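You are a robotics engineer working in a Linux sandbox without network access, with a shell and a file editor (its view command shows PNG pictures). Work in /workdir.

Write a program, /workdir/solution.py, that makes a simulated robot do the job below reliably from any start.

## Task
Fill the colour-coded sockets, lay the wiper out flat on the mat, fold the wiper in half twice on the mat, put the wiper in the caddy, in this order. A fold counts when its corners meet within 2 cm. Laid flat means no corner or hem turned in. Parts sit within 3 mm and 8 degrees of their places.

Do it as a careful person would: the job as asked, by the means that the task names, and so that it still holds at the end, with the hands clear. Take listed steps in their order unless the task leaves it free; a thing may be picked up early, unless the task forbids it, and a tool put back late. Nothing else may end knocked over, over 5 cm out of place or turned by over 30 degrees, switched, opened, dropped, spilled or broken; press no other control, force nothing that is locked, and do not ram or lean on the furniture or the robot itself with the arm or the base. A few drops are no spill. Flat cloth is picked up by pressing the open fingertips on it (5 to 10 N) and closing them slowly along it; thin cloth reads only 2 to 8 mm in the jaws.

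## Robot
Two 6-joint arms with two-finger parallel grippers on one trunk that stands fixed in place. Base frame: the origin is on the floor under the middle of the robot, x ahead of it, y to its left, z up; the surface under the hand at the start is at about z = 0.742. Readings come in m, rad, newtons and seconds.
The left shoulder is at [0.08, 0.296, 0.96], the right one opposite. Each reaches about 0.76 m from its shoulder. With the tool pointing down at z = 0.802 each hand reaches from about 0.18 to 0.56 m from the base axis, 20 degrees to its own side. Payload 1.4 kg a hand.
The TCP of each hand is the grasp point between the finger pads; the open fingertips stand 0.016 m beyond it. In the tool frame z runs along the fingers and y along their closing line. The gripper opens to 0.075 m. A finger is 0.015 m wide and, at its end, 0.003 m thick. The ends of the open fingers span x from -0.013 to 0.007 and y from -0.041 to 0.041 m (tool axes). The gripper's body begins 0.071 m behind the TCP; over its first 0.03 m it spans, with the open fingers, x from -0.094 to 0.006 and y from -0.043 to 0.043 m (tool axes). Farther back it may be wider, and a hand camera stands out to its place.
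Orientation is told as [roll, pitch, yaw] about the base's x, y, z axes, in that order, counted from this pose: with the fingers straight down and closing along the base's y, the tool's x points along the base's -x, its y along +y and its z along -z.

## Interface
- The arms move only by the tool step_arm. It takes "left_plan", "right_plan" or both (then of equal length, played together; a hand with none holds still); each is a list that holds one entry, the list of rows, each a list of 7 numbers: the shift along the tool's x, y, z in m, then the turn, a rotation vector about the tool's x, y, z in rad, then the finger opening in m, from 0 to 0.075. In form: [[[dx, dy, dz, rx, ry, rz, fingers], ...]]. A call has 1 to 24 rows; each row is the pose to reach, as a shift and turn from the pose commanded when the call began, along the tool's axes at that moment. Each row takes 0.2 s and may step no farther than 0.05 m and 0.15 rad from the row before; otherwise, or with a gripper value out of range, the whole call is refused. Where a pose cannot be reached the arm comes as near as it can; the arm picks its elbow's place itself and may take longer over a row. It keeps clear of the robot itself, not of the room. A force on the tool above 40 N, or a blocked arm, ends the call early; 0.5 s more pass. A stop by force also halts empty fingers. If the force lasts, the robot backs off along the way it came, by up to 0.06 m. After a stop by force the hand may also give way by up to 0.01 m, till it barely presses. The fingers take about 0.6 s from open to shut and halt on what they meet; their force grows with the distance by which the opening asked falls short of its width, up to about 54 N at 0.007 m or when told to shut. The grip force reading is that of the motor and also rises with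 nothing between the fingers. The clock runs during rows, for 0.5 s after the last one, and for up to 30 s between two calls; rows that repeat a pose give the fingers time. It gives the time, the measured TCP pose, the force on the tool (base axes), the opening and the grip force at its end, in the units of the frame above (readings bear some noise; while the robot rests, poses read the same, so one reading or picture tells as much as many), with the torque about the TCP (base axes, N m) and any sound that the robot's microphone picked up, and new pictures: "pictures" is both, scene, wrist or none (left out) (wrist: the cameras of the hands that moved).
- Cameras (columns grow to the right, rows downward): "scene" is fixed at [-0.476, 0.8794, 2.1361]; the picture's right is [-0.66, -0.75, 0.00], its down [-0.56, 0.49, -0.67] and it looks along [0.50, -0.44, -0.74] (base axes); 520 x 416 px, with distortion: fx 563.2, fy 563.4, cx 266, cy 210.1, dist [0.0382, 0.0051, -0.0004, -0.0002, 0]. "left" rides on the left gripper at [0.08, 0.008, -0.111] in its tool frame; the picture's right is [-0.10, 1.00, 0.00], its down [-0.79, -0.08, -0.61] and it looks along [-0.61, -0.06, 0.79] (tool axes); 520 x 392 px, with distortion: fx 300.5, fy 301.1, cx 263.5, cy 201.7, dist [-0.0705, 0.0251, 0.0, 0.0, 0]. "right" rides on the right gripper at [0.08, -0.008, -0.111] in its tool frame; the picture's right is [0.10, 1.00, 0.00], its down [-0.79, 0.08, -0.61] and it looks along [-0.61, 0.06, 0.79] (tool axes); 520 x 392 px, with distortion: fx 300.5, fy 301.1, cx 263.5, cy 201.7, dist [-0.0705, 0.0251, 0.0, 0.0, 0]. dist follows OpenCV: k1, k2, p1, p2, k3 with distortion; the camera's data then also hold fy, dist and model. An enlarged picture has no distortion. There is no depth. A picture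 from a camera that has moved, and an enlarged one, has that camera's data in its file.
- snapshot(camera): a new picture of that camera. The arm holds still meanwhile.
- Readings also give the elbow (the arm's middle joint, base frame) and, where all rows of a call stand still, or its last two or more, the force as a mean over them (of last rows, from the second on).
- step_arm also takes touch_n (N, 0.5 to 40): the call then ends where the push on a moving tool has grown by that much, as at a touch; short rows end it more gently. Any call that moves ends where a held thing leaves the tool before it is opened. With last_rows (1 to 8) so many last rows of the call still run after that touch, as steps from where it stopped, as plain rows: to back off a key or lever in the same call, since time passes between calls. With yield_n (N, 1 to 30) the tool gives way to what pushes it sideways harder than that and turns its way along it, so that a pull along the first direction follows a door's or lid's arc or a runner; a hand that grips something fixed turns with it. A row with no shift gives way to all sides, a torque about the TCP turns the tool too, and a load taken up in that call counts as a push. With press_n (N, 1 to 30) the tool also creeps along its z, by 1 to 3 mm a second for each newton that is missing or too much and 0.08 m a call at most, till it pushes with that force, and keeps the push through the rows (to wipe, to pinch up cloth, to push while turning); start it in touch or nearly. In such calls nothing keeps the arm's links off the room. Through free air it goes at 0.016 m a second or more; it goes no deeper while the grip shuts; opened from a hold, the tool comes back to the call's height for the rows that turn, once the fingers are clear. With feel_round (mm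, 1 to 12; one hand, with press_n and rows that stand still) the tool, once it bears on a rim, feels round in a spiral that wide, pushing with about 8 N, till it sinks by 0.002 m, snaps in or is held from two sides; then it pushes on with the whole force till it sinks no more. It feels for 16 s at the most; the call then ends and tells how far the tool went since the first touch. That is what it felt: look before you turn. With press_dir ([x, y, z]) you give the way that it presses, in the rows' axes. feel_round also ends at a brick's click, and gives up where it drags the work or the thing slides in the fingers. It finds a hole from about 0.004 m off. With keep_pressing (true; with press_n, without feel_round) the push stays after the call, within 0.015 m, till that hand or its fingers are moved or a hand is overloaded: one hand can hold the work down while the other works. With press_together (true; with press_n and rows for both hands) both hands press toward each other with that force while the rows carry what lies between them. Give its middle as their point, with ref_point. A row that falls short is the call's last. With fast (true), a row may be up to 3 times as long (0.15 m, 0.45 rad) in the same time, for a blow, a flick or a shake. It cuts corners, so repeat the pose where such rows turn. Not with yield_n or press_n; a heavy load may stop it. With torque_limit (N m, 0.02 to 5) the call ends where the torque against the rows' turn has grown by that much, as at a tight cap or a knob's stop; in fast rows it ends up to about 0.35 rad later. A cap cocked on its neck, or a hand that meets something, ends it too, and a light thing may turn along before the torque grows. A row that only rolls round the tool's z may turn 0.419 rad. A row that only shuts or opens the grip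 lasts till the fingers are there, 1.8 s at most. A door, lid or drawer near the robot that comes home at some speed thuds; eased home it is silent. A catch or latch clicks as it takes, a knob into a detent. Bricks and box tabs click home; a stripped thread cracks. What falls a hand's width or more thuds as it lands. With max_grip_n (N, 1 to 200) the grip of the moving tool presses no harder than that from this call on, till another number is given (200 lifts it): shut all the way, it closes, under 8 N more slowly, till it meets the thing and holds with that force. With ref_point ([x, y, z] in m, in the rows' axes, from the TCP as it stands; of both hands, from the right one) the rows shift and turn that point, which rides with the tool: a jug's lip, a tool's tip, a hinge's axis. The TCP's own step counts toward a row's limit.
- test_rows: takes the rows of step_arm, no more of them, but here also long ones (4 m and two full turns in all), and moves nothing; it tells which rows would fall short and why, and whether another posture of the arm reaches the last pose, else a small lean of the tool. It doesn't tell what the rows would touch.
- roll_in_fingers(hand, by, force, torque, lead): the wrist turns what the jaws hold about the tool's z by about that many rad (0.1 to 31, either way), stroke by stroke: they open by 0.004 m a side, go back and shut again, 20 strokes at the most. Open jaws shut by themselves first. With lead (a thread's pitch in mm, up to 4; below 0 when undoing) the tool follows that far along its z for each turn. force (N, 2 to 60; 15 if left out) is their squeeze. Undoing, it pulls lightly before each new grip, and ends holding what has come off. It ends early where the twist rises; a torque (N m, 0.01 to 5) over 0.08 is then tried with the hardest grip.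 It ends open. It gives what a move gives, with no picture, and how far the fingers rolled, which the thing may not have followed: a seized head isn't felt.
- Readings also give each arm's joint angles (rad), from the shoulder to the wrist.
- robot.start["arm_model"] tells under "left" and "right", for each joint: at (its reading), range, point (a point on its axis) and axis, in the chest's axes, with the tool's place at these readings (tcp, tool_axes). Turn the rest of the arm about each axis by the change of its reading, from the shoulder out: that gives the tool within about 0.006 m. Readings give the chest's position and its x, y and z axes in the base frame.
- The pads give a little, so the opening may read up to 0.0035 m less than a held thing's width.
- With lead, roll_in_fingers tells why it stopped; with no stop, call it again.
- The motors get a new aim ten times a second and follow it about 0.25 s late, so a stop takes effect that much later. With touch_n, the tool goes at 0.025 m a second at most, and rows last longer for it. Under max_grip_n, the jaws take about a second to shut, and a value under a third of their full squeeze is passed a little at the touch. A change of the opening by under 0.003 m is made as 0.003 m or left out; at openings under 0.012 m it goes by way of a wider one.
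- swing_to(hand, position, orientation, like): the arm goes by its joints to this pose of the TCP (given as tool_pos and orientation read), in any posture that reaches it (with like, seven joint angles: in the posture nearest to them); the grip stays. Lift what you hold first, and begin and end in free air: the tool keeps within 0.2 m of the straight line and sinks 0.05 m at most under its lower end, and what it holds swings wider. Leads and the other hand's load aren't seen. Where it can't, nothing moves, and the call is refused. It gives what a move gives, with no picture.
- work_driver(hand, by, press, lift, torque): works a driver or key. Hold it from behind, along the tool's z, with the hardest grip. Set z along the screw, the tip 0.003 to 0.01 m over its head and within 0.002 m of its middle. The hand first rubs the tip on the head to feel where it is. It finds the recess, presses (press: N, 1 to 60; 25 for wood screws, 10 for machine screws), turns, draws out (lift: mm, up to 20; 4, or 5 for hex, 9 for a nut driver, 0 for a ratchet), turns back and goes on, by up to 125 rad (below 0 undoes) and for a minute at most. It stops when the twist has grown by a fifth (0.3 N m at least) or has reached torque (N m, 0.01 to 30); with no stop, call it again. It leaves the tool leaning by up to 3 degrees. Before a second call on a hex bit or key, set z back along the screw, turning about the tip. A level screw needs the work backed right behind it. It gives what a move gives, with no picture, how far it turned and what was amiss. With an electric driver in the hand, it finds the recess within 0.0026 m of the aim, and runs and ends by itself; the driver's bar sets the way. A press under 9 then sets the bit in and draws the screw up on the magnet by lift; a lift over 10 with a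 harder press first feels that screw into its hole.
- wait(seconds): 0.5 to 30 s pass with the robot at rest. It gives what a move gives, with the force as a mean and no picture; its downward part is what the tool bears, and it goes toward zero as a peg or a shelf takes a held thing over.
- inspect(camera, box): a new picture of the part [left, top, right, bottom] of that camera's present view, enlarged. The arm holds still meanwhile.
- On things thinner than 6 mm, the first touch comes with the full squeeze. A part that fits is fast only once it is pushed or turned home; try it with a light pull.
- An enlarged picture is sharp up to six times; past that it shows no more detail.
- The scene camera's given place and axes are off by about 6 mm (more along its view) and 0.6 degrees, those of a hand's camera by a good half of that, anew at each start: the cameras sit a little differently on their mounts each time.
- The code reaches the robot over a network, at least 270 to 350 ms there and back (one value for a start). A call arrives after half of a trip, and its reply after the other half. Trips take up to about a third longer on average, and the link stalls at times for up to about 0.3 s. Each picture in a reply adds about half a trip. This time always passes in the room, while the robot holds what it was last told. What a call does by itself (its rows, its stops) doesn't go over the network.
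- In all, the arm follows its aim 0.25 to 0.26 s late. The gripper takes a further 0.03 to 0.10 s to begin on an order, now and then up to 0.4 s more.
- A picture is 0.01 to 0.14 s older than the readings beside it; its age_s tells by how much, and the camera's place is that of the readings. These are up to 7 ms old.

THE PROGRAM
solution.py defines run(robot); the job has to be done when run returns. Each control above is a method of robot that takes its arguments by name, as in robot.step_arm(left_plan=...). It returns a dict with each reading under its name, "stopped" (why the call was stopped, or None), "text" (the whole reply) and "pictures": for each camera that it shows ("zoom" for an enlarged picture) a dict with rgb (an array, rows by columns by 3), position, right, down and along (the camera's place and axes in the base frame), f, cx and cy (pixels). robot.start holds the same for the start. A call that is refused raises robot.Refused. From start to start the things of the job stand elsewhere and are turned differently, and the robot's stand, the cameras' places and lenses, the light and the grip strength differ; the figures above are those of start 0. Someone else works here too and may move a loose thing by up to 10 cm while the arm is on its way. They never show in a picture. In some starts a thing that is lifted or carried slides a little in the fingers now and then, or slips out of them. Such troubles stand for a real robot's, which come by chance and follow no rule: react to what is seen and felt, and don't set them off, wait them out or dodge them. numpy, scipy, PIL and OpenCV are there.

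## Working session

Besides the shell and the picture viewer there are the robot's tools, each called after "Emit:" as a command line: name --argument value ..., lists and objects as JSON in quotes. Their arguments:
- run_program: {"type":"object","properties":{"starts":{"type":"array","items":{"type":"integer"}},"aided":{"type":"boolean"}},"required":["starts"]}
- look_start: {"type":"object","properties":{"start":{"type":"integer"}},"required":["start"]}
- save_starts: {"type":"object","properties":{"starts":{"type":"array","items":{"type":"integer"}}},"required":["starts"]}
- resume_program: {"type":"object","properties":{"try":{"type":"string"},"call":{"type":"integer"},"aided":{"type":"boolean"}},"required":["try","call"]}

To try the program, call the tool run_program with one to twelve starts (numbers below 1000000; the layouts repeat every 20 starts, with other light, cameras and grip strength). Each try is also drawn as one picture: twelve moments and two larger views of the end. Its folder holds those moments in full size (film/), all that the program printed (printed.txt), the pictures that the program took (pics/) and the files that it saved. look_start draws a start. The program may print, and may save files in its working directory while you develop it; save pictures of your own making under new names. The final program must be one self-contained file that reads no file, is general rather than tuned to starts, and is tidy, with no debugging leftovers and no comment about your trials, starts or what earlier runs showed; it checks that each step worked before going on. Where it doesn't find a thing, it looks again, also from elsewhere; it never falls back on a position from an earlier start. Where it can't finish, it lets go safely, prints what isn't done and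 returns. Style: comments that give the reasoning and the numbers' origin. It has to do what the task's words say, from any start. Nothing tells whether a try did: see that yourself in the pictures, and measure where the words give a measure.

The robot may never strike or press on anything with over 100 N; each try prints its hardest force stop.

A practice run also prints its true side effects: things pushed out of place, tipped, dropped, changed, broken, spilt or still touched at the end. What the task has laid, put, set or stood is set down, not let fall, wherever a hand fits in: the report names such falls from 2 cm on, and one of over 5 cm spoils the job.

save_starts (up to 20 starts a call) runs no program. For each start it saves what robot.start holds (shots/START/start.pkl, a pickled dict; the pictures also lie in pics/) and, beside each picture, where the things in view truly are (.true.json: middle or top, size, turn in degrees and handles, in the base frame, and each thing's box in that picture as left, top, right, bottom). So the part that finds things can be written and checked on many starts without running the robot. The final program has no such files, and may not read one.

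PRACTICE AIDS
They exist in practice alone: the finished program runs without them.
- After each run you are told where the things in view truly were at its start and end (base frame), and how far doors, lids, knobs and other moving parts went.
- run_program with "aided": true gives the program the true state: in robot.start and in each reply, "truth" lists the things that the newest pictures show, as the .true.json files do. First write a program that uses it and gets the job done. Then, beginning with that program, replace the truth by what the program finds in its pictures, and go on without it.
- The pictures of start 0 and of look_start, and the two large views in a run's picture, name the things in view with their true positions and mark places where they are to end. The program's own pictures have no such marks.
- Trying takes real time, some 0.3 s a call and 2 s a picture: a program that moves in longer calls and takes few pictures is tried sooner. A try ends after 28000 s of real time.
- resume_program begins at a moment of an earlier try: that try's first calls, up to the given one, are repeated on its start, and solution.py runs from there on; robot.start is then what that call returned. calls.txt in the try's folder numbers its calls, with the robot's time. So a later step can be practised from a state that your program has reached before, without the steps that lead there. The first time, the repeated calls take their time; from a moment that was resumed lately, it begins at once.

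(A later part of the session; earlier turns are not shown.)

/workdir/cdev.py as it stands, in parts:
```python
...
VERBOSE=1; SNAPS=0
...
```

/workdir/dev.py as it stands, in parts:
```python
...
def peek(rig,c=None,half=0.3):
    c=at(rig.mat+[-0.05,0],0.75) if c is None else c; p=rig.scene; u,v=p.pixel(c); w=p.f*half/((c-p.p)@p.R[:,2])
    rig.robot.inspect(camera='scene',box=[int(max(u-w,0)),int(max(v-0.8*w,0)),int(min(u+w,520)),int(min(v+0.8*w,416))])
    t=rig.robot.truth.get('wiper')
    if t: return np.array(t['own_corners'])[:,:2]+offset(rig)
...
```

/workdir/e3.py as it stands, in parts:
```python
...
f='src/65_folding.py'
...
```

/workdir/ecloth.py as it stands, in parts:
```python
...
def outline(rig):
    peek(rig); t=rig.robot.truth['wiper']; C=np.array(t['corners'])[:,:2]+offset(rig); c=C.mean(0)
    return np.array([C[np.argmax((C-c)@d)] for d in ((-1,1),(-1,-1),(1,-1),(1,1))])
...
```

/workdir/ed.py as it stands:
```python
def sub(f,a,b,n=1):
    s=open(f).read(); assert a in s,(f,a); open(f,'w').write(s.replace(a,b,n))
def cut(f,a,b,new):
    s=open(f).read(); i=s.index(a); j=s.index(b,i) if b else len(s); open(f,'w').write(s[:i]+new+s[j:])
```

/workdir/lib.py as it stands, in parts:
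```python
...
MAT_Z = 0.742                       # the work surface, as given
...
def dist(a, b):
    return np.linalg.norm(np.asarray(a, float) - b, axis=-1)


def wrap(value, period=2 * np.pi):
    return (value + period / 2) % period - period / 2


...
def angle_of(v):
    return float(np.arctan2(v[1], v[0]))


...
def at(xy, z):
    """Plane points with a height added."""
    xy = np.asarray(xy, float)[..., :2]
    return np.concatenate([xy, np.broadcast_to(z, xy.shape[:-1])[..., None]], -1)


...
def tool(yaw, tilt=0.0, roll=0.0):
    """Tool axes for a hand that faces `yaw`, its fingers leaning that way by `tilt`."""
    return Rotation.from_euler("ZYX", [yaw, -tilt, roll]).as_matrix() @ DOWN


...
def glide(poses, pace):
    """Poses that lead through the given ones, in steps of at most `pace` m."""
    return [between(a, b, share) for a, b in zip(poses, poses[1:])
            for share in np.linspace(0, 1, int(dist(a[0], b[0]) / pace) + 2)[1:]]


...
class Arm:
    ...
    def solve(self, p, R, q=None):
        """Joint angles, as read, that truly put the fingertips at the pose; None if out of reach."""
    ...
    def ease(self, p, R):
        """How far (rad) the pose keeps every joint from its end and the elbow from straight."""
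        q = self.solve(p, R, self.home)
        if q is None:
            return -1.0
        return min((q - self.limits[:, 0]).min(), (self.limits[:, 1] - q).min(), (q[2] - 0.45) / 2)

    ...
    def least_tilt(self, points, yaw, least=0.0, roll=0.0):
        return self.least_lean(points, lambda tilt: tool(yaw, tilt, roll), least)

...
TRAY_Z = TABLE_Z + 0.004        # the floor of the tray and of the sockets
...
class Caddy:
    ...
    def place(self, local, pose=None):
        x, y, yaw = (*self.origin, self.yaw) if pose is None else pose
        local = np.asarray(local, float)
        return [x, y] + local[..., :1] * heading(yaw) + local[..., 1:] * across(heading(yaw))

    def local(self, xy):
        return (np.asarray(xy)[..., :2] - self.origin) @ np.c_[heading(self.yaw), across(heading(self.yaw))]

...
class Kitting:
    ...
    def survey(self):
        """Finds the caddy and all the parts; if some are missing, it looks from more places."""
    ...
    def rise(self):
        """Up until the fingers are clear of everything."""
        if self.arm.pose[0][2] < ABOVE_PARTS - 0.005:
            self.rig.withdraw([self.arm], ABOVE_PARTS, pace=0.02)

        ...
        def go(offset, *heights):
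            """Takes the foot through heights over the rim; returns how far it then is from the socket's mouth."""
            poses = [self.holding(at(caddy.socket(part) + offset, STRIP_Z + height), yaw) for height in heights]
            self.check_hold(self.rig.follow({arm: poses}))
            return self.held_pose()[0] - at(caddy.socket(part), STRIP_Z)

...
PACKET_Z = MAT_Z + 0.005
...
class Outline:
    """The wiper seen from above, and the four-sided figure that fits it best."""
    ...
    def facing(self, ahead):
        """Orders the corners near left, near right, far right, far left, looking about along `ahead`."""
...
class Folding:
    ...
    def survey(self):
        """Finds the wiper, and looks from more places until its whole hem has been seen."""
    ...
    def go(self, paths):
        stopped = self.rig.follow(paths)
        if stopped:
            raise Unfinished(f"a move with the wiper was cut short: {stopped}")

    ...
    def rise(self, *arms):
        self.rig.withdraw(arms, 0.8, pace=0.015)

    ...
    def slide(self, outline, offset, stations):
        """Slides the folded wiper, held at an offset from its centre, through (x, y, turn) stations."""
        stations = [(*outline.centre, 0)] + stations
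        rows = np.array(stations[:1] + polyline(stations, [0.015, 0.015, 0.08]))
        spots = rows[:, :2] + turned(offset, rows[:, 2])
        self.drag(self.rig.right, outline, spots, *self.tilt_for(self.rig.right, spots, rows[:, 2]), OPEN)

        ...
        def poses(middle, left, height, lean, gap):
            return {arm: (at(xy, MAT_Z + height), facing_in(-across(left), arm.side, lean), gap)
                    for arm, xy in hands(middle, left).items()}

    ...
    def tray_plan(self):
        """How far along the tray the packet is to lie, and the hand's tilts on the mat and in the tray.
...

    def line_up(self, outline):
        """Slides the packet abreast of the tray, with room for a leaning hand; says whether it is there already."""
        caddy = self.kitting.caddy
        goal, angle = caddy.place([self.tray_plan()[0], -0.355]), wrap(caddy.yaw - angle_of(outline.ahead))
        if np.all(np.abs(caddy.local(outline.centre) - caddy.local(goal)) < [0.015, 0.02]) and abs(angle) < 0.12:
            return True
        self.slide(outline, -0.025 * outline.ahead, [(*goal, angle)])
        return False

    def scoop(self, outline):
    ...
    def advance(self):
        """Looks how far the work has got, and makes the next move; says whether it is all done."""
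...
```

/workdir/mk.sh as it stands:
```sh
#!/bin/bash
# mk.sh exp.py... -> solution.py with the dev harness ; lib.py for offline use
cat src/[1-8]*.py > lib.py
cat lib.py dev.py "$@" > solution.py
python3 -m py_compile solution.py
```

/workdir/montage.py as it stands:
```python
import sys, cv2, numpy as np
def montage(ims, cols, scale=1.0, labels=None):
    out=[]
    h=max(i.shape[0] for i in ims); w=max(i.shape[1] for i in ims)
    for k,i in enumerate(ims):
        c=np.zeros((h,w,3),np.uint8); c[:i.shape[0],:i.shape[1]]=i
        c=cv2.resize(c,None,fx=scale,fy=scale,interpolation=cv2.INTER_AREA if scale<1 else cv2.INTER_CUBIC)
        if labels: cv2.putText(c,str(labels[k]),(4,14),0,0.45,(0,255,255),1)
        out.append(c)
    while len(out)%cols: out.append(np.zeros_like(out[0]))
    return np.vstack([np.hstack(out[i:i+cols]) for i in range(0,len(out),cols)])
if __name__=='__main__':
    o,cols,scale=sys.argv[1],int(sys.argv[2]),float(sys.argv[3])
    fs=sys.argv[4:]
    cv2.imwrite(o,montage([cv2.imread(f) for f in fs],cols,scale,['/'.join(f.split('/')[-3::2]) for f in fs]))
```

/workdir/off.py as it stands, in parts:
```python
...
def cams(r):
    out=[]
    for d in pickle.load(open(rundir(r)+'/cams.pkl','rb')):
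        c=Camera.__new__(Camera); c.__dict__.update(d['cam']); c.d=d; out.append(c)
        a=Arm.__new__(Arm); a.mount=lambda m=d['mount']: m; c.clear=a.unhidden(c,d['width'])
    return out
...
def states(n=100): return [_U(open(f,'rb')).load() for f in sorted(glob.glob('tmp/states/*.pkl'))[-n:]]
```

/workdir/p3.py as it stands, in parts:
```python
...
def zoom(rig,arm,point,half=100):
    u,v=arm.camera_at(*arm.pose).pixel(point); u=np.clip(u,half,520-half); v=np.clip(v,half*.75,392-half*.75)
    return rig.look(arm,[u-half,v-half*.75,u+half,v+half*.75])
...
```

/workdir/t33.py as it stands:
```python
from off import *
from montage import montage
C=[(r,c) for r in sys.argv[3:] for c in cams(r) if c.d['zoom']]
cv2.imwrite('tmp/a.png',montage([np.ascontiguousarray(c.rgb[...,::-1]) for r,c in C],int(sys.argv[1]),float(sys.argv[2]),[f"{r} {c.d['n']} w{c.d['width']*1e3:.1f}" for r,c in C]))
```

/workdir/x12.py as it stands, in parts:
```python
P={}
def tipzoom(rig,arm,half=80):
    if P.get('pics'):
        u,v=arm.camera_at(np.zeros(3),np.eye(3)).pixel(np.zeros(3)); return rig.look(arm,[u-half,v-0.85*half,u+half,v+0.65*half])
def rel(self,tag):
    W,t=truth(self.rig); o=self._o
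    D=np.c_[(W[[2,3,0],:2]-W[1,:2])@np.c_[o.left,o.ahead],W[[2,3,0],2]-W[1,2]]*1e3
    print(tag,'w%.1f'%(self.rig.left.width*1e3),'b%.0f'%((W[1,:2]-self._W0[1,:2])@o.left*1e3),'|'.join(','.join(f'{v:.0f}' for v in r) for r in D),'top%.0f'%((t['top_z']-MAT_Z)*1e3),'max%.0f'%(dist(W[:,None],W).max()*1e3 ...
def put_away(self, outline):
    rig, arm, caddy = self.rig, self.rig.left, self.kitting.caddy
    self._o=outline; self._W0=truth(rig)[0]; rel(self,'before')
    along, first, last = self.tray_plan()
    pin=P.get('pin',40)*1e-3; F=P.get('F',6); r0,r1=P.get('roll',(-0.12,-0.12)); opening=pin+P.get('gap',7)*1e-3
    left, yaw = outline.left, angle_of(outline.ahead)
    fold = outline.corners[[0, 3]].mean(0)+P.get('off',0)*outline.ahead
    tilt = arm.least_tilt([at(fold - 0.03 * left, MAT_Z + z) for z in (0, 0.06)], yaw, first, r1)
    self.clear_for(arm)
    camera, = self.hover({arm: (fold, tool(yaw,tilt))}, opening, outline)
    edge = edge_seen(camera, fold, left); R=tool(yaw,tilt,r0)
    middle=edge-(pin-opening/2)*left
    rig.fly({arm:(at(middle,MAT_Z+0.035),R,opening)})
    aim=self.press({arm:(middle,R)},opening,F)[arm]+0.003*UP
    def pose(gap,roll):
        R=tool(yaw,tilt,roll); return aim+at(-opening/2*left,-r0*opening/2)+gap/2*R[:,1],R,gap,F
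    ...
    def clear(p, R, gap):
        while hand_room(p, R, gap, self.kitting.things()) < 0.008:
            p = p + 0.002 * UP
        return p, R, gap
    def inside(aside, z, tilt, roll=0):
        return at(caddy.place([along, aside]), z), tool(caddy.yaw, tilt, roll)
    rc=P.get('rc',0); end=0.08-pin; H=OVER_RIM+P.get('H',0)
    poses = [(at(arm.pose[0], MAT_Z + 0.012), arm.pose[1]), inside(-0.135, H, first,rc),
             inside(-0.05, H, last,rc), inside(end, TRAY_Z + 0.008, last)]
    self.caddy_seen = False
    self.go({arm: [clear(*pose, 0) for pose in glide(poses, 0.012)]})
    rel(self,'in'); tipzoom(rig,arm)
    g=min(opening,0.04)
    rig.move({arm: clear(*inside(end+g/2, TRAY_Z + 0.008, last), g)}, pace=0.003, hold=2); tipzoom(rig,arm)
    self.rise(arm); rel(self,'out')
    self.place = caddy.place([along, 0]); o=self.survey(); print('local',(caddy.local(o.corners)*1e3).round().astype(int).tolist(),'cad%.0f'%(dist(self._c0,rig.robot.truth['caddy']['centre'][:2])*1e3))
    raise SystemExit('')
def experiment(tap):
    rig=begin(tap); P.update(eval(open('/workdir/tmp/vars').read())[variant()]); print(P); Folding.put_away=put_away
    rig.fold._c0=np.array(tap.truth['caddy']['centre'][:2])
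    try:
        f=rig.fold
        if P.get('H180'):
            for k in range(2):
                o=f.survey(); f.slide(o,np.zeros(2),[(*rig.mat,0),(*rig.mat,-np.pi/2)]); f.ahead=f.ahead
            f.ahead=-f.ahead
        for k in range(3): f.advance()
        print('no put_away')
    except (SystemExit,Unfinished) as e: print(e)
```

```bash
cd /workdir && python3 - <<'E'
from off import *
S=states(60); rig=[s for s in S if abs(s[0].mat-[.463,-.02]).max()<.02][-1][0]; a=rig.left
print(np.round(a.limits,2).tolist(), a.foot)
for p in ([.515,.0,.742],[.515,0,.802],[.45,-.02,.742],[.6,-.08,.742]):
  for roll in (0,-.2,-.4,-.6,-.9,.3):
    print(p,roll,[round(a.ease(np.array(p),tool(0,t,roll)),2) for t in (0,.1,.2,.3,.4,.5)], None if a.solve(np.array(p),tool(0,.2,roll),a.home) is None else a.solve(np.array(p),tool(0,.2,roll),a.home).round(2))
E
```

```text
[[-2.58, 3.02], [-1.54, 2.06], [0.03, 3.05], [-1.54, 1.54], [0.03, 3.11], [-2.06, 2.06]] [0.06   0.2999]
[0.515, 0.0, 0.742] 0 [-1.0, -1.0, -1.0, np.float64(0.17), np.float64(0.29), np.float64(0.38)] None
[0.515, 0.0, 0.742] -0.2 [-1.0, np.float64(0.0), np.float64(0.2), np.float64(0.32), np.float64(0.41), np.float64(0.49)] [0.53 1.19 0.86 0.77 1.5  0.5 ]
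[0.515, 0.0, 0.742] -0.4 [np.float64(0.01), np.float64(0.2), np.float64(0.32), np.float64(0.41), np.float64(0.49), np.float64(0.55)] [0.47 1.1  1.09 0.54 1.3  0.45]
[0.515, 0.0, 0.742] -0.6 [np.float64(0.18), np.float64(0.3), np.float64(0.39), np.float64(0.47), np.float64(0.53), np.float64(0.59)] [0.41 1.07 1.23 0.34 1.1  0.43]
[0.515, 0.0, 0.742] -0.9 [np.float64(0.3), np.float64(0.38), np.float64(0.44), np.float64(0.5), np.float64(0.55), np.float64(0.6)] [0.34 1.12 1.34 0.08 0.8  0.44]
[0.515, 0.0, 0.742] 0.3 [-1.0, -1.0, -1.0, -1.0, -1.0, np.float64(0.06)] None
[0.515, 0, 0.802] 0 [-1.0, -1.0, -1.0, np.float64(0.1), np.float64(0.25), np.float64(0.35)] None
[0.515, 0, 0.802] -0.2 [-1.0, -1.0, np.float64(0.15), np.float64(0.28), np.float64(0.38), np.float64(0.46)] [0.53 1.13 0.74 0.94 1.5  0.49]
[0.515, 0, 0.802] -0.4 [-1.0, np.float64(0.16), np.float64(0.29), np.float64(0.38), np.float64(0.46), np.float64(0.53)] [0.47 1.01 1.02 0.7  1.3  0.45]
[0.515, 0, 0.802] -0.6 [np.float64(0.16), np.float64(0.28), np.float64(0.37), np.float64(0.45), np.float64(0.52), np.float64(0.58)] [0.41 0.96 1.19 0.5  1.1  0.43]
[0.515, 0, 0.802] -0.9 [np.float64(0.31), np.float64(0.38), np.float64(0.45), np.float64(0.5), np.float64(0.56), np.float64(0.6)] [0.33 0.98 1.34 0.22 0.8  0.44]
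[0.515, 0, 0.802] 0.3 [-1.0, -1.0, -1.0, -1.0, -1.0, np.float64(-0.04)] None
[0.45, -0.02, 0.742] 0 [-1.0, np.float64(0.15), np.float64(0.27), np.float64(0.36), np.float64(0.44), np.float64(0.51)] [0.7  1.11 1.   0.83 1.7  0.66]
[0.45, -0.02, 0.742] -0.2 [np.float64(0.22), np.float64(0.32), np.float64(0.41), np.float64(0.49), np.float64(0.55), np.float64(0.61)] [0.64 0.98 1.27 0.55 1.52 0.6 ]
[0.45, -0.02, 0.742] -0.4 [np.float64(0.35), np.float64(0.43), np.float64(0.51), np.float64(0.57), np.float64(0.63), np.float64(0.68)] [0.58 0.92 1.46 0.32 1.34 0.55]
[0.45, -0.02, 0.742] -0.6 [np.float64(0.44), np.float64(0.51), np.float64(0.57), np.float64(0.63), np.float64(0.68), np.float64(0.73)] [0.51 0.9  1.59 0.11 1.14 0.53]
[0.45, -0.02, 0.742] -0.9 [np.float64(0.53), np.float64(0.58), np.float64(0.63), np.float64(0.67), np.float64(0.71), np.float64(0.74)] [ 0.43  0.96  1.7  -0.2   0.85  0.55]
[0.45, -0.02, 0.742] 0.3 [-1.0, -1.0, -1.0, np.float64(-0.03), np.float64(0.16), np.float64(0.26)] None
[0.6, -0.08, 0.742] 0 [-1.0, -1.0, -1.0, -1.0, -1.0, -1.0] None
[0.6, -0.08, 0.742] -0.2 [-1.0, -1.0, -1.0, -1.0, -1.0, -1.0] None
[0.6, -0.08, 0.742] -0.4 [-1.0, -1.0, -1.0, -1.0, -1.0, -1.0] None
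[0.6, -0.08, 0.742] -0.6 [-1.0, -1.0, -1.0, -1.0, -1.0, np.float64(0.09)] None
[0.6, -0.08, 0.742] -0.9 [-1.0, -1.0, -1.0, -1.0, np.float64(-0.0), np.float64(0.15)] None
[0.6, -0.08, 0.742] 0.3 [-1.0, -1.0, -1.0, -1.0, -1.0, -1.0] None
```

```bash
cd /workdir && python3 - <<'E'
from ed import *
sub('x12.py',"yaw, first, r1)","yaw, first, 0)")
sub('x12.py',"""        for k in range(3): f.advance()""","""        def line_up(self, outline):
            caddy = self.kitting.caddy
            goal, angle = caddy.place([self.tray_plan()[0], P.get('y',-0.355)]), wrap(caddy.yaw - angle_of(outline.ahead))
            if np.all(np.abs(caddy.local(outline.centre) - caddy.local(goal)) < [0.015, 0.02]) and abs(angle) < 0.12:
                return True
            self.slide(outline, -0.025 * outline.ahead, [(*goal, angle)])
            return False
        Folding.line_up=line_up
        for k in range(4): f.advance()""")
E
./mk.sh cdev.py x12.py; echo 0 > tmp/variant; echo "[dict(pin=40,roll=(-.12,-.6),pics=1,y=-.26),dict(pin=35,H180=1,roll=(-.14,-.6),gap=10,pics=1,y=-.26)]" > tmp/vars
```

```text
(no output)
```

Emit:
resume_program --try "164_start54" --call 398 --aided true

```text
start 54: the program ran to its end; ended at 727 s after 43 calls; force stops 0; side effects: none; picture: runs/168_start54/film.png
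truly, at the start (base frame, m): oil dropper middle [0.457, 0.541, 0.782], turned -83.0 degrees; tip brush middle [0.304, 0.335, 0.776], turned 121.0 degrees; green gauge middle [0.265, 0.554, 0.773], turned 172.0 degrees; red gauge middle [0.275, 0.235, 0.773], turned -110.0 degrees; wax stick middle [0.292, 0.285, 0.771], turned 85.0 degrees; wiper middle [0.488, -0.35, 0.742], its own corners [[0.297, -0.258, 0.742], [0.355, -0.518, 0.742], [0.685, -0.446, 0.741], [0.62, -0.176, 0.743]], 99% lying open; mat top [0.47, -0.02, 0.742], turned -90.0 degrees; caddy top [0.538, 0.325, 0.744], turned -90.0 degrees; caddy middle [0.51, 0.325, 0.752], turned -90.0 degrees
truly, at the end (base frame, m): oil dropper middle [0.378, 0.404, 0.786], turned -54.0 degrees; tip brush middle [0.378, 0.365, 0.78], turned 141.0 degrees; green gauge middle [0.377, 0.325, 0.776], turned 20.0 degrees; red gauge middle [0.378, 0.284, 0.776], turned -83.0 degrees; wax stick middle [0.377, 0.245, 0.774], turned -155.0 degrees; wiper middle [0.526, 0.307, 0.748], its own corners [[0.603, 0.247, 0.754], [0.6, 0.234, 0.745], [0.603, 0.234, 0.747], [0.598, 0.232, 0.759]], 26% lying open; mat top [0.47, -0.02, 0.742], turned -90.0 degrees; caddy top [0.538, 0.325, 0.744], turned -90.0 degrees; caddy middle [0.51, 0.325, 0.752], turned -90.0 degrees
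variant 0
{'pin': 40, 'roll': (-0.12, -0.6), 'pics': 1, 'y': -0.26}
403 seen t670 [[598,-89,10],[597,-80,1],[600,-81,2],[598,-94,11]] top18 w74.7,74.7 | size[170 143] flaw5 [4 4 5 3] err[ 8 17 16  3] uns0 folds2
414 seen t688 [[602,-2,10],[602,8,1],[605,7,2],[603,-7,11]] top18 w74.7,74.7 | size[170 145] flaw6 [6 4 6 4] err[ 6 16 15  1] uns0 folds2
before w74.7 b0 -1,3,1|-15,1,10|-10,0,9 top18 max18; tilt0.15 shut w8.1 b0 -1,3,2|-12,0,12|-1,1,9 top21 max17; in w8.1 b227 0,3,2|-2,-3,14|10,2,9 top27 max14; out w40.2 b227 0,3,2|-2,-2,14|13,3,9 top21 max17; 441 seen t726 [[596,248,12],[593,235,3],[596,235,5],[591,233,17]] top21 w75.0,74.7 | size[170 142] flaw6 [3 4 5 3] err[23 10 10  9] uns0 folds2
local [[69, 57], [59, -80], [225, -102], [242, 45]] cad0
```

Emit:
resume_program --try "164_start54" --call 398 --aided true

```text
start 54: the program ran to its end; ended at 778 s after 72 calls; force stops 0; side effects: none; picture: runs/169_start54/film.png
truly, at the start (base frame, m): oil dropper middle [0.457, 0.541, 0.782], turned -83.0 degrees; tip brush middle [0.304, 0.335, 0.776], turned 121.0 degrees; green gauge middle [0.265, 0.554, 0.773], turned 172.0 degrees; red gauge middle [0.275, 0.235, 0.773], turned -110.0 degrees; wax stick middle [0.292, 0.285, 0.771], turned 85.0 degrees; wiper middle [0.488, -0.35, 0.742], its own corners [[0.297, -0.258, 0.742], [0.355, -0.518, 0.742], [0.685, -0.446, 0.741], [0.62, -0.176, 0.743]], 99% lying open; mat top [0.47, -0.02, 0.742], turned -90.0 degrees; caddy top [0.538, 0.325, 0.744], turned -90.0 degrees; caddy middle [0.51, 0.325, 0.752], turned -90.0 degrees
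truly, at the end (base frame, m): oil dropper middle [0.378, 0.404, 0.786], turned -54.0 degrees; tip brush middle [0.378, 0.365, 0.78], turned 141.0 degrees; green gauge middle [0.377, 0.325, 0.776], turned 20.0 degrees; red gauge middle [0.378, 0.284, 0.776], turned -83.0 degrees; wax stick middle [0.377, 0.245, 0.774], turned -155.0 degrees; wiper middle [0.528, 0.248, 0.75], its own corners [[0.449, 0.377, 0.754], [0.45, 0.168, 0.743], [0.447, 0.172, 0.745], [0.448, 0.376, 0.753]], 45% lying open; mat top [0.47, -0.02, 0.742], turned -90.0 degrees; caddy top [0.538, 0.325, 0.744], turned -90.0 degrees; caddy middle [0.51, 0.325, 0.752], turned -90.0 degrees; leaflet middle [0.817, 0.061, 0.873], turned -90.0 degrees
variant 1
{'pin': 35, 'H180': 1, 'roll': (-0.14, -0.6), 'gap': 10, 'pics': 1, 'y': -0.26}
403 seen t670 [[598,-89,10],[597,-80,1],[600,-81,2],[598,-94,11]] top18 w74.7,74.7 | size[170 143] flaw5 [5 4 5 3] err[ 7 17 16  3] uns0 folds2
415 seen t692 [[405,-107,10],[416,-107,1],[415,-110,3],[401,-109,10]] top18 w74.7,74.7 | size[167 144] flaw4 [2 3 5 5] err[ 5 16 15  1] uns0 folds2
429 seen t718 [[373,41,10],[373,30,1],[370,31,2],[371,45,10]] top18 w74.7,74.7 | size[166 139] flaw5 [7 5 3 4] err[ 7 18 17  3] uns0 folds2
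440 seen t736 [[439,132,10],[438,121,1],[436,122,2],[438,135,10]] top18 w74.7,74.7 | size[165 139] flaw7 [8 5 1 5] err[ 8 19 18  5] uns0 folds2
before w74.7 b0 1,-2,1|14,-0,9|11,1,9 top18 max17; tilt0.07 shut w2.7 b-9 1,-3,2|18,2,11|17,2,12 top17 max21; in w2.7 b48 4,-3,2|205,-3,14|207,-1,21 top25 max208; out w39.6 b48 4,-3,2|208,-3,10|209,-3,11 top26 max209; 470 seen t777 [[442,378,12],[443,169,1],[440,173,3],[441,377,11]] top26 w74.7,74.7 | size[168 240] flaw11 [ 4  3 11  3] err[ 2 26 30  3] uns0 foldsNone
local [[72, 52], [72, -184], [248, -189], [233, 55]] cad0
```

```bash
cd /workdir; python3 t33.py 6 0.42 168_start54 169_start54
```

```text
(no output)
```

View /workdir/tmp/a.png

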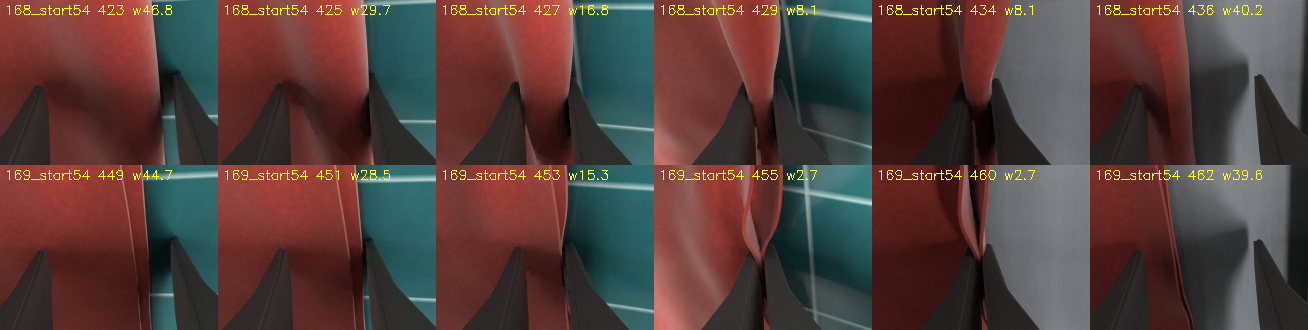

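```bash
cd /workdir && python3 - <<'E'
from ed import *
sub('x12.py',"""    rel(self,'in'); tipzoom(rig,arm)""","""    rel(self,'in')""")
sub('x12.py',"""    self.caddy_seen = False
    self.go({arm: [clear(*pose, 0) for pose in glide(poses, 0.012)]})""","""    self.caddy_seen = False
    self.go({arm: [clear(*pose, 0) for pose in glide(poses[:2], 0.012)]}); rel(self,'up')
    self.go({arm: [clear(*pose, 0) for pose in glide(poses[1:], 0.012)]})""")
sub('x12.py',"""    self.place = caddy.place([along, 0]); o=self.survey(); print('local',(caddy.local(o.corners)*1e3).round().astype(int).tolist(),'cad""","""    print('cad""")
sub('x12.py',"def experiment(tap):\n","def experiment(tap):\n    global VERBOSE; VERBOSE=0\n")
E
./mk.sh cdev.py x12.py; echo 0 > tmp/variant; echo "[dict(pin=40,roll=(-.075,-.35),F=8,y=-.26),dict(pin=33,roll=(-.09,-.3),F=8,y=-.26),dict(pin=50,roll=(-.06,-.3),F=8,y=-.26)]" > tmp/vars
```

```text
(no output)
```

Emit:
resume_program --try "164_start54" --call 398 --aided true

```text
start 54: the program ran to its end; ended at 719 s after 33 calls; force stops 0; side effects: none; picture: runs/170_start54/film.png
truly, at the start (base frame, m): oil dropper middle [0.457, 0.541, 0.782], turned -83.0 degrees; tip brush middle [0.304, 0.335, 0.776], turned 121.0 degrees; green gauge middle [0.265, 0.554, 0.773], turned 172.0 degrees; red gauge middle [0.275, 0.235, 0.773], turned -110.0 degrees; wax stick middle [0.292, 0.285, 0.771], turned 85.0 degrees; wiper middle [0.488, -0.35, 0.742], its own corners [[0.297, -0.258, 0.742], [0.355, -0.518, 0.742], [0.685, -0.446, 0.741], [0.62, -0.176, 0.743]], 99% lying open; mat top [0.47, -0.02, 0.742], turned -90.0 degrees; caddy top [0.538, 0.325, 0.744], turned -90.0 degrees; caddy middle [0.51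, 0.325, 0.752], turned -90.0 degrees
truly, at the end (base frame, m): oil dropper middle [0.378, 0.404, 0.786], turned -54.0 degrees; tip brush middle [0.378, 0.365, 0.78], turned 141.0 degrees; green gauge middle [0.377, 0.325, 0.776], turned 20.0 degrees; red gauge middle [0.378, 0.284, 0.776], turned -83.0 degrees; wax stick middle [0.377, 0.245, 0.774], turned -155.0 degrees; wiper middle [0.526, 0.323, 0.749], its own corners [[0.611, 0.263, 0.753], [0.6, 0.257, 0.745], [0.605, 0.26, 0.746], [0.604, 0.251, 0.758]], 26% lying open; mat top [0.47, -0.02, 0.742], turned -90.0 degrees; caddy top [0.538, 0.325, 0.744], turned -90.0 degrees; caddy middle [0.51, 0.325, 0.752], turned -90.0 degrees; leaflet middle [0.817, 0.061, 0.873], turned -90.0 degrees
variant 0
{'pin': 40, 'roll': (-0.075, -0.35), 'F': 8, 'y': -0.26}
before w74.7 b0 -1,3,1|-14,0,10|-10,0,9 top18 max17; tilt0.15 shut w7.8 b8 -1,4,2|-13,1,12|-1,3,11 top31 max18; up w7.5 b113 -1,4,2|-12,2,12|-2,7,8 top81 max17; in w7.5 b250 3,5,1|-5,4,13|6,10,8 top38 max14; out w39.6 b250 3,5,1|-6,4,13|6,11,8 top25 max15; cad0
```

Emit:
resume_program --try "164_start54" --call 398 --aided true

```text
start 54: the program ran to its end; ended at 719 s after 33 calls; force stops 0; side effects: none; picture: runs/171_start54/film.png
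truly, at the start (base frame, m): oil dropper middle [0.457, 0.541, 0.782], turned -83.0 degrees; tip brush middle [0.304, 0.335, 0.776], turned 121.0 degrees; green gauge middle [0.265, 0.554, 0.773], turned 172.0 degrees; red gauge middle [0.275, 0.235, 0.773], turned -110.0 degrees; wax stick middle [0.292, 0.285, 0.771], turned 85.0 degrees; wiper middle [0.488, -0.35, 0.742], its own corners [[0.297, -0.258, 0.742], [0.355, -0.518, 0.742], [0.685, -0.446, 0.741], [0.62, -0.176, 0.743]], 99% lying open; mat top [0.47, -0.02, 0.742], turned -90.0 degrees; caddy top [0.538, 0.325, 0.744], turned -90.0 degrees; caddy middle [0.51, 0.325, 0.752], turned -90.0 degrees
truly, at the end (base frame, m): oil dropper middle [0.378, 0.404, 0.786], turned -54.0 degrees; tip brush middle [0.378, 0.365, 0.78], turned 141.0 degrees; green gauge middle [0.377, 0.325, 0.776], turned 20.0 degrees; red gauge middle [0.378, 0.284, 0.776], turned -83.0 degrees; wax stick middle [0.377, 0.245, 0.774], turned -155.0 degrees; wiper middle [0.523, 0.318, 0.749], its own corners [[0.6, 0.254, 0.753], [0.593, 0.244, 0.745], [0.596, 0.246, 0.746], [0.594, 0.239, 0.758]], 26% lying open; mat top [0.47, -0.02, 0.742], turned -90.0 degrees; caddy top [0.538, 0.325, 0.744], turned -90.0 degrees; caddy middle [0.51, 0.325, 0.752], turned -90.0 degrees; leaflet middle [0.817, 0.061, 0.873], turned -90.0 degrees
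variant 1
{'pin': 33, 'roll': (-0.09, -0.3), 'F': 8, 'y': -0.26}
before w74.7 b0 -1,4,1|-14,1,10|-9,1,9 top18 max17; tilt0.15 shut w3.3 b7 -1,3,2|-14,0,11|-7,0,9 top24 max18; up w3.0 b93 -2,3,2|-14,-1,12|-1,2,9 top74 max18; in w3.3 b237 2,3,1|-6,1,13|9,7,8 top36 max17; out w40.2 b237 2,3,1|-5,1,13|10,7,8 top27 max17; cad0
```

Emit:
resume_program --try "164_start54" --call 398 --aided true

```text
start 54: the program ran to its end; ended at 720 s after 33 calls; force stops 0; side effects: none; picture: runs/172_start54/film.png
truly, at the start (base frame, m): oil dropper middle [0.457, 0.541, 0.782], turned -83.0 degrees; tip brush middle [0.304, 0.335, 0.776], turned 121.0 degrees; green gauge middle [0.265, 0.554, 0.773], turned 172.0 degrees; red gauge middle [0.275, 0.235, 0.773], turned -110.0 degrees; wax stick middle [0.292, 0.285, 0.771], turned 85.0 degrees; wiper middle [0.488, -0.35, 0.742], its own corners [[0.297, -0.258, 0.742], [0.355, -0.518, 0.742], [0.685, -0.446, 0.741], [0.62, -0.176, 0.743]], 99% lying open; mat top [0.47, -0.02, 0.742], turned -90.0 degrees; caddy top [0.538, 0.325, 0.744], turned -90.0 degrees; caddy middle [0.51, 0.325, 0.752], turned -90.0 degrees
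truly, at the end (base frame, m): oil dropper middle [0.378, 0.404, 0.786], turned -54.0 degrees; tip brush middle [0.378, 0.365, 0.78], turned 141.0 degrees; green gauge middle [0.377, 0.325, 0.776], turned 20.0 degrees; red gauge middle [0.378, 0.284, 0.776], turned -83.0 degrees; wax stick middle [0.377, 0.245, 0.774], turned -155.0 degrees; wiper middle [0.524, 0.312, 0.749], its own corners [[0.598, 0.242, 0.754], [0.592, 0.239, 0.745], [0.596, 0.241, 0.746], [0.591, 0.23, 0.758]], 26% lying open; mat top [0.47, -0.02, 0.742], turned -90.0 degrees; caddy top [0.538, 0.325, 0.744], turned -90.0 degrees; caddy middle [0.51, 0.325, 0.752], turned -90.0 degrees; leaflet middle [0.817, 0.061, 0.873], turned -90.0 degrees
variant 2
{'pin': 50, 'roll': (-0.06, -0.3), 'F': 8, 'y': -0.26}
before w74.7 b0 -1,3,1|-14,0,10|-9,0,9 top18 max17; tilt0.15 shut w7.2 b5 -1,3,2|-13,0,11|-9,-3,9 top29 max17; up w5.1 b106 -2,3,2|-14,-1,12|-6,-1,10 top89 max18; in w5.1 b232 2,3,1|-9,-1,13|3,5,9 top51 max17; out w40.2 b232 2,4,1|-9,-1,13|3,6,9 top27 max17; cad0
```

```bash
cd /workdir && python3 - <<'E'
from ed import *
sub('x12.py',"""    self.go({arm: [clear(*pose, 0) for pose in glide(poses[:2], 0.012)]}); rel(self,'up')
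    self.go({arm: [clear(*pose, 0) for pose in glide(poses[1:], 0.012)]})""","""    if 'way' in P:
        poses=poses[:1]+[inside(a*1e-3,MAT_Z+z*1e-3,arm.least_tilt([inside(a*1e-3,MAT_Z+z*1e-3,0)[0]],caddy.yaw,last,r),r) for a,z,r in P['way']]+[inside(end, TRAY_Z + 0.008, max(last,P.get('tl',0)),P.get('re',0))]
    for k in range(len(poses)-1):
        self.go({arm: [clear(*pose, 0) for pose in glide(poses[k:k+2], 0.012)]}); rel(self,str(k))
        if P.get('side'): peek(rig,arm.pose[0]-[0,0.03,0.03],0.13)""")
sub('x12.py',"    rel(self,'in')\n","")
sub('x12.py',"""'top%.0f'%((t['top_z']-MAT_Z)*1e3),'max%.0f'%(dist(W[:,None],W).max()*1e3),end='; ')""","""'hz%.0f'%((W[1,2]-MAT_Z)*1e3),'top%.0f'%((t['top_z']-MAT_Z)*1e3),'max%.0f'%(dist(W[:,None],W).max()*1e3),end='; ')""")
E
./mk.sh cdev.py x12.py; echo 0 > tmp/variant; echo "[dict(pin=45,roll=(-.07,-.3),F=8,y=-.26,side=1,way=[(-170,80,-.2),(-130,130,-.2),(-30,130,-.2),(0,80,-.2)],re=-.2)]" > tmp/vars
```

```text
(no output)
```

Emit:
resume_program --try "164_start54" --call 398 --aided true

```text
start 54: the program ran to its end; ended at 729 s after 44 calls; force stops 0; side effects: none; picture: runs/173_start54/film.png
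truly, at the start (base frame, m): oil dropper middle [0.457, 0.541, 0.782], turned -83.0 degrees; tip brush middle [0.304, 0.335, 0.776], turned 121.0 degrees; green gauge middle [0.265, 0.554, 0.773], turned 172.0 degrees; red gauge middle [0.275, 0.235, 0.773], turned -110.0 degrees; wax stick middle [0.292, 0.285, 0.771], turned 85.0 degrees; wiper middle [0.488, -0.35, 0.742], its own corners [[0.297, -0.258, 0.742], [0.355, -0.518, 0.742], [0.685, -0.446, 0.741], [0.62, -0.176, 0.743]], 99% lying open; mat top [0.47, -0.02, 0.742], turned -90.0 degrees; caddy top [0.538, 0.325, 0.744], turned -90.0 degrees; caddy middle [0.51, 0.325, 0.752], turned -90.0 degrees
truly, at the end (base frame, m): oil dropper middle [0.378, 0.404, 0.786], turned -54.0 degrees; tip brush middle [0.378, 0.365, 0.78], turned 141.0 degrees; green gauge middle [0.377, 0.325, 0.776], turned 20.0 degrees; red gauge middle [0.378, 0.284, 0.776], turned -83.0 degrees; wax stick middle [0.377, 0.245, 0.774], turned -155.0 degrees; wiper middle [0.524, 0.339, 0.755], its own corners [[0.591, 0.259, 0.765], [0.58, 0.296, 0.745], [0.58, 0.265, 0.746], [0.574, 0.256, 0.745]], 23% lying open; mat top [0.47, -0.02, 0.742], turned -90.0 degrees; caddy top [0.538, 0.325, 0.744], turned -90.0 degrees; caddy middle [0.51, 0.325, 0.752], turned -90.0 degrees; leaflet middle [0.817, 0.061, 0.873], turned -90.0 degrees
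variant 0
{'pin': 45, 'roll': (-0.07, -0.3), 'F': 8, 'y': -0.26, 'side': 1, 'way': [(-170, 80, -0.2), (-130, 130, -0.2), (-30, 130, -0.2), (0, 80, -0.2)], 're': -0.2}
before w74.7 b0 -1,3,1|-15,1,10|-10,0,9 hz1 top18 max18; tilt0.15 shut w8.4 b6 -2,3,2|-14,-1,11|-9,-1,9 hz1 top27 max18; 0 w7.8 b91 -2,3,1|-17,-1,7|-5,3,4 hz1 top107 max18; 1 w7.8 b191 -10,15,9|-25,15,4|-29,19,23 hz13 top155 max42; 2 w7.8 b283 -14,16,9|-28,18,7|-30,22,26 hz13 top154 max45; 3 w7.8 b285 -21,6,0|-28,9,0|-58,-7,17 hz3 top109 max61; 4 w7.8 b287 -24,5,0|-35,4,1|-42,8,28 hz3 top45 max51; out w39.9 b289 -31,0,1|-40,-5,0|-37,11,20 hz3 top30 max43; cad0
```

```bash
cd /workdir && python3 - <<'E'
import glob,cv2,json,numpy as np
from montage import montage
d=sorted(glob.glob('runs/173*'))[-1]
fs=[f for f in sorted(glob.glob(d+'/pics/*zoom.png')) if json.load(open(f[:-4]+'.json')).get('f',0)>900 or True]
ims=[(f,cv2.imread(f)) for f in fs]
F=[(json.load(open(f[:-4]+'.json')),f) for f in fs]
print(F[0][0].keys())
sel=[f for j,f in F if j.get('f',j.get('fx'))>1000]
cv2.imwrite('tmp/a.png',montage([cv2.imread(f) for f in sel],3,0.75,[f[-12:] for f in sel]))
E
```

```text
dict_keys(['position', 'right', 'down', 'along', 'f', 'cx', 'cy', 'age_s'])
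```

View /workdir/tmp/a.png

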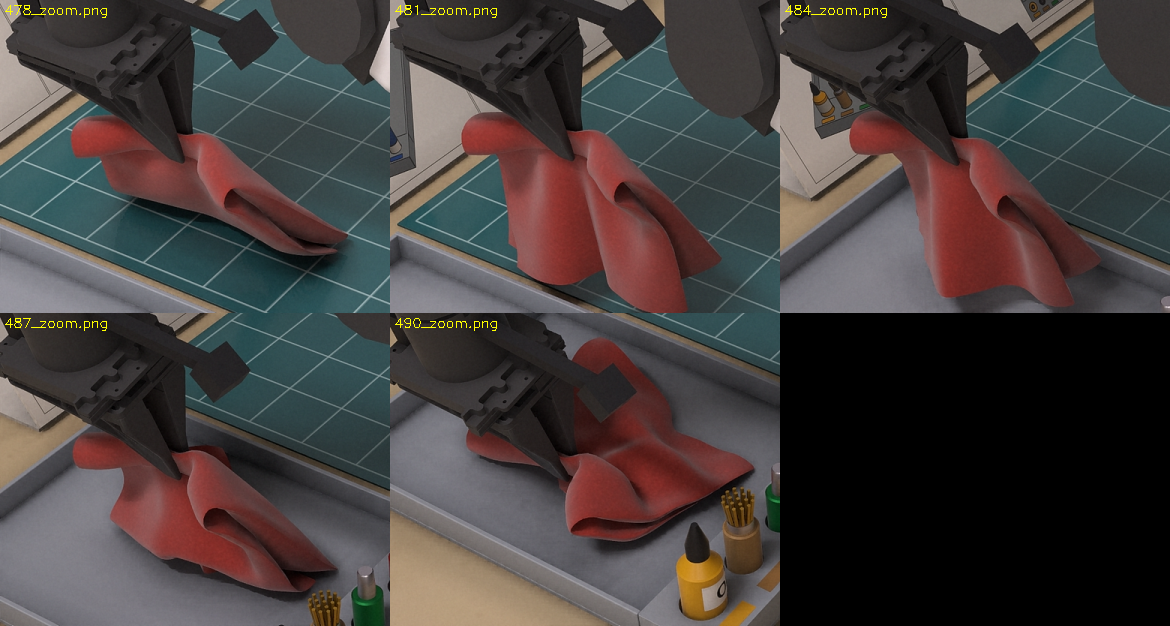

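```bash
cd /workdir && cat > t48.py <<'E'
from off import *
for d in sorted(sum([glob.glob(f'runs/{r}*') for r in sys.argv[1:]],[])):
    CC=cams(d); T=[(int(l.split()[0]),l.split()[1],np.array(eval([x for x in l.split() if x.startswith('[[')][0]),float)) for l in open(d+'/trace.txt') if 'CP' not in l]
    my=CC[-1].d['mat'][1]*1e3
    k=[i for i,t in enumerate(T) if t[1]=='seen' and t[2][1,1]>my+200]
    if not k: continue
    k=k[0]; j=max(i for i in range(k) if T[i][1]=='seen')
    def ol(i):
        C=[c for c in CC if T[i][0]-7<c.d['n']<=T[i][0] and not c.d['zoom'] and c.d['pose'][0][2]>.9]
        return Outline(C,T[i][2][1,:2]*1e-3+[-.08,.07],PACKET_Z).facing(np.array([1.,0]))
    try: a,b=ol(j),ol(k)
    except Exception as e: print(d,e); continue
    def D(i,o):
        W=T[i][2]; return (W[[2,3,0],:2]-W[1,:2])@np.c_[o.left,o.ahead]
    sc=[l for l in open(d+'/trace.txt') if 'scooped' in l]
    print(d[5:],'turn %.0f -> %.0f'%(np.degrees(angle_of(a.ahead)),np.degrees(angle_of(b.ahead))),'before',D(j,a).round().astype(int).tolist(),'shift',(D(k,b)-D(j,a)).round().astype(int).tolist(),sc[0].split()[-1] if sc else '')
E
python3 t48.py 160 164 2>&1 | cut -c1-200; python3 - <<'E'
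from ed import *
sub('x12.py',"""    print('cad""","""    self.place = caddy.place([along, 0]); o=self._o=self.survey(); rel(self,'END'); print('turn%.0f'%np.degrees(angle_of(o.ahead)-yaw),(caddy.local(o.centre)*1e3).round(),'first%.2f last%.2f'%(first,last),'cad""")
sub('x12.py',"""+[inside(end, TRAY_Z + 0.008, max""","""+[inside(end, TRAY_Z + 0.008, max""")
sub('x12.py',"""        return at(caddy.place([along, aside]), z), tool(caddy.yaw, tilt, roll)""","""        return at(caddy.place([along+P.get('off',0), aside]), z), tool(caddy.yaw, tilt+P.get('dt',0), roll)""")
sub('x12.py',"""    for k in range(len(poses)-1):
        self.go({arm: [clear(*pose, 0) for pose in glide(poses[k:k+2], 0.012)]}); rel(self,str(k))
        if P.get('side'): peek(rig,arm.pose[0]-[0,0.03,0.03],0.13)""","""    for k in range(len(poses)-1) if P.get('side') else ():
        self.go({arm: [clear(*pose, 0) for pose in glide(poses[k:k+2], 0.012)]}); rel(self,str(k))
        peek(rig,arm.pose[0]-[0,0.03,0.03],0.13)
    if not P.get('side'): self.go({arm: [clear(*pose, 0) for pose in glide(poses, 0.012)]})""")
sub('x12.py',"self.rise(arm); rel(self,'out')","self.rise(arm)")
E
./mk.sh cdev.py x12.py; echo 0 > tmp/variant; echo "[dict(pin=45,roll=(-.07,-.3),F=8,y=-.26,off=.015),dict(pin=45,roll=(-.07,-.3),F=8,y=-.26,side=1,way=[(-170,30,-.3),(-135,45,-.3),(-80,45,-.3),(-30,35,-.3),(0,25,-.3)],re=-.2)]" > tmp/vars
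```

```text
160_start20 turn 1 -> -3 before [[-1, 2], [-8, -2], [-4, -7]] shift [[1, 0], [3, 2], [3, 4]] w4.5,75.0
160_start21 turn 0 -> -1 before [[-2, 1], [-2, -2], [0, -6]] shift [[1, 2], [3, 3], [2, 4]] w3.9,74.5
160_start24 turn 1 -> -11 before [[-1, 2], [0, 2], [1, -3]] shift [[0, 0], [3, 2], [19, 10]] w3.2,75.0
160_start25 turn 0 -> -5 before [[-2, 2], [-8, -2], [-7, -6]] shift [[2, 0], [8, 0], [8, 2]] w4.8,75.1
160_start28 turn -1 -> -8 before [[-2, 2], [2, -3], [7, -7]] shift [[8, -3], [11, -2], [17, 3]] w3.2,74.5
160_start29 turn 1 -> -4 before [[-1, 2], [-4, -1], [-2, -5]] shift [[1, 0], [3, 1], [3, 3]] w4.0,75.0
160_start30 turn 1 -> -1 before [[-1, 2], [-4, -4], [4, -5]] shift [[1, 1], [2, 2], [0, 3]] w3.9,75.0
160_start32 turn 1 -> -2 before [[0, 3], [1, 1], [3, -4]] shift [[0, -1], [1, 0], [1, 3]] w4.7,74.5
160_start35 turn 1 -> -0 before [[0, 4], [-13, 5], [-9, 2]] shift [[0, -1], [11, 0], [11, 2]] w3.2,74.5
160_start37 turn 0 -> -1 before [[0, 3], [-7, 1], [-1, 1]] shift [[0, 0], [7, 0], [5, 0]] w3.9,75.0
160_start38 turn 3 -> -2 before [[-1, 2], [-2, -2], [4, -8]] shift [[2, -1], [11, -7], [49, 20]] w1.8,74.9
164_start24 turn 1 -> -3 before [[-1, 2], [3, 4], [9, 3]] shift [[1, -1], [3, -1], [4, 0]] w5.5,11.5
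164_start27 turn 0 -> -7 before [[-1, 3], [-12, 1], [-10, -4]] shift [[0, -1], [6, -6], [33, 6]] w1.9,11.5
164_start28 turn 2 -> -9 before [[-1, 3], [-12, -5], [-8, -11]] shift [[-1, -1], [3, 0], [13, 6]] w6.5,12.4
164_start31 turn 1 -> -6 before [[-2, 1], [-7, -2], [-2, -4]] shift [[2, 1], [4, 1], [6, 6]] w9.0,11.7
164_start38 turn 1 -> 5 before [[-1, 3], [-5, -3], [1, -3]] shift [[1, 0], [22, 2], [20, 1]] w4.0,11.5
164_start42 turn 2 -> -7 before [[0, 3], [-8, 0], [-6, -3]] shift [[0, -1], [10, -2], [24, 4]] w3.3,11.8
164_start43 turn 1 -> -2 before [[0, 4], [2, 4], [5, -1]] shift [[-1, -1], [2, 1], [6, 3]] w4.3,11.6
164_start46 turn 4 -> -2 before [[-2, 2], [-7, 1], [1, 1]] shift [[2, 0], [6, 0], [3, 1]] w5.6,11.8
164_start53 turn 1 -> -1 before [[-1, 2], [-5, 1], [-3, -5]] shift [[-1, 0], [3, -2], [13, 2]] w3.2,12.2
164_start54 turn 1 -> -8 before [[-1, 3], [-14, 1], [-9, 1]] shift [[0, -1], [4, -8], [36, 8]] w2.1,11.4
164_start56 turn 1 -> 1 before [[-1, 3], [-3, 2], [0, -4]] shift [[0, -1], [4, 0], [5, 3]] w4.3,12.2
164_start59 turn 2 -> -3 before [[-1, 4], [0, 5], [5, 6]] shift [[1, -1], [2, -1], [2, 1]] w3.7,12.4
```

Emit:
resume_program --try "164_start54" --call 398 --aided true

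```text
start 54: the program ran to its end; ended at 724 s after 35 calls; force stops 0; side effects: none; picture: runs/174_start54/film.png
truly, at the start (base frame, m): oil dropper middle [0.457, 0.541, 0.782], turned -83.0 degrees; tip brush middle [0.304, 0.335, 0.776], turned 121.0 degrees; green gauge middle [0.265, 0.554, 0.773], turned 172.0 degrees; red gauge middle [0.275, 0.235, 0.773], turned -110.0 degrees; wax stick middle [0.292, 0.285, 0.771], turned 85.0 degrees; wiper middle [0.488, -0.35, 0.742], its own corners [[0.297, -0.258, 0.742], [0.355, -0.518, 0.742], [0.685, -0.446, 0.741], [0.62, -0.176, 0.743]], 99% lying open; mat top [0.47, -0.02, 0.742], turned -90.0 degrees; caddy top [0.538, 0.325, 0.744], turned -90.0 degrees; caddy middle [0.51, 0.325, 0.752], turned -90.0 degrees
truly, at the end (base frame, m): oil dropper middle [0.378, 0.404, 0.786], turned -54.0 degrees; tip brush middle [0.378, 0.365, 0.78], turned 141.0 degrees; green gauge middle [0.377, 0.325, 0.776], turned 20.0 degrees; red gauge middle [0.378, 0.284, 0.776], turned -83.0 degrees; wax stick middle [0.377, 0.245, 0.774], turned -155.0 degrees; wiper middle [0.526, 0.316, 0.749], its own corners [[0.606, 0.253, 0.753], [0.601, 0.251, 0.745], [0.605, 0.252, 0.746], [0.602, 0.242, 0.758]], 26% lying open; mat top [0.47, -0.02, 0.742], turned -90.0 degrees; caddy top [0.538, 0.325, 0.744], turned -90.0 degrees; caddy middle [0.51, 0.325, 0.752], turned -90.0 degrees
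variant 0
{'pin': 45, 'roll': (-0.07, -0.3), 'F': 8, 'y': -0.26, 'off': 0.015}
before w74.7 b0 -1,3,1|-14,1,10|-10,0,9 hz1 top18 max17; tilt0.15 shut w9.0 b9 -1,3,2|-14,0,11|-9,0,9 hz1 top27 max18; END w75.0 b243 1,4,1|-9,2,13|2,5,8 hz3 top27 max16; turn-3 [148. -13.] first0.00 last0.00 cad0
```

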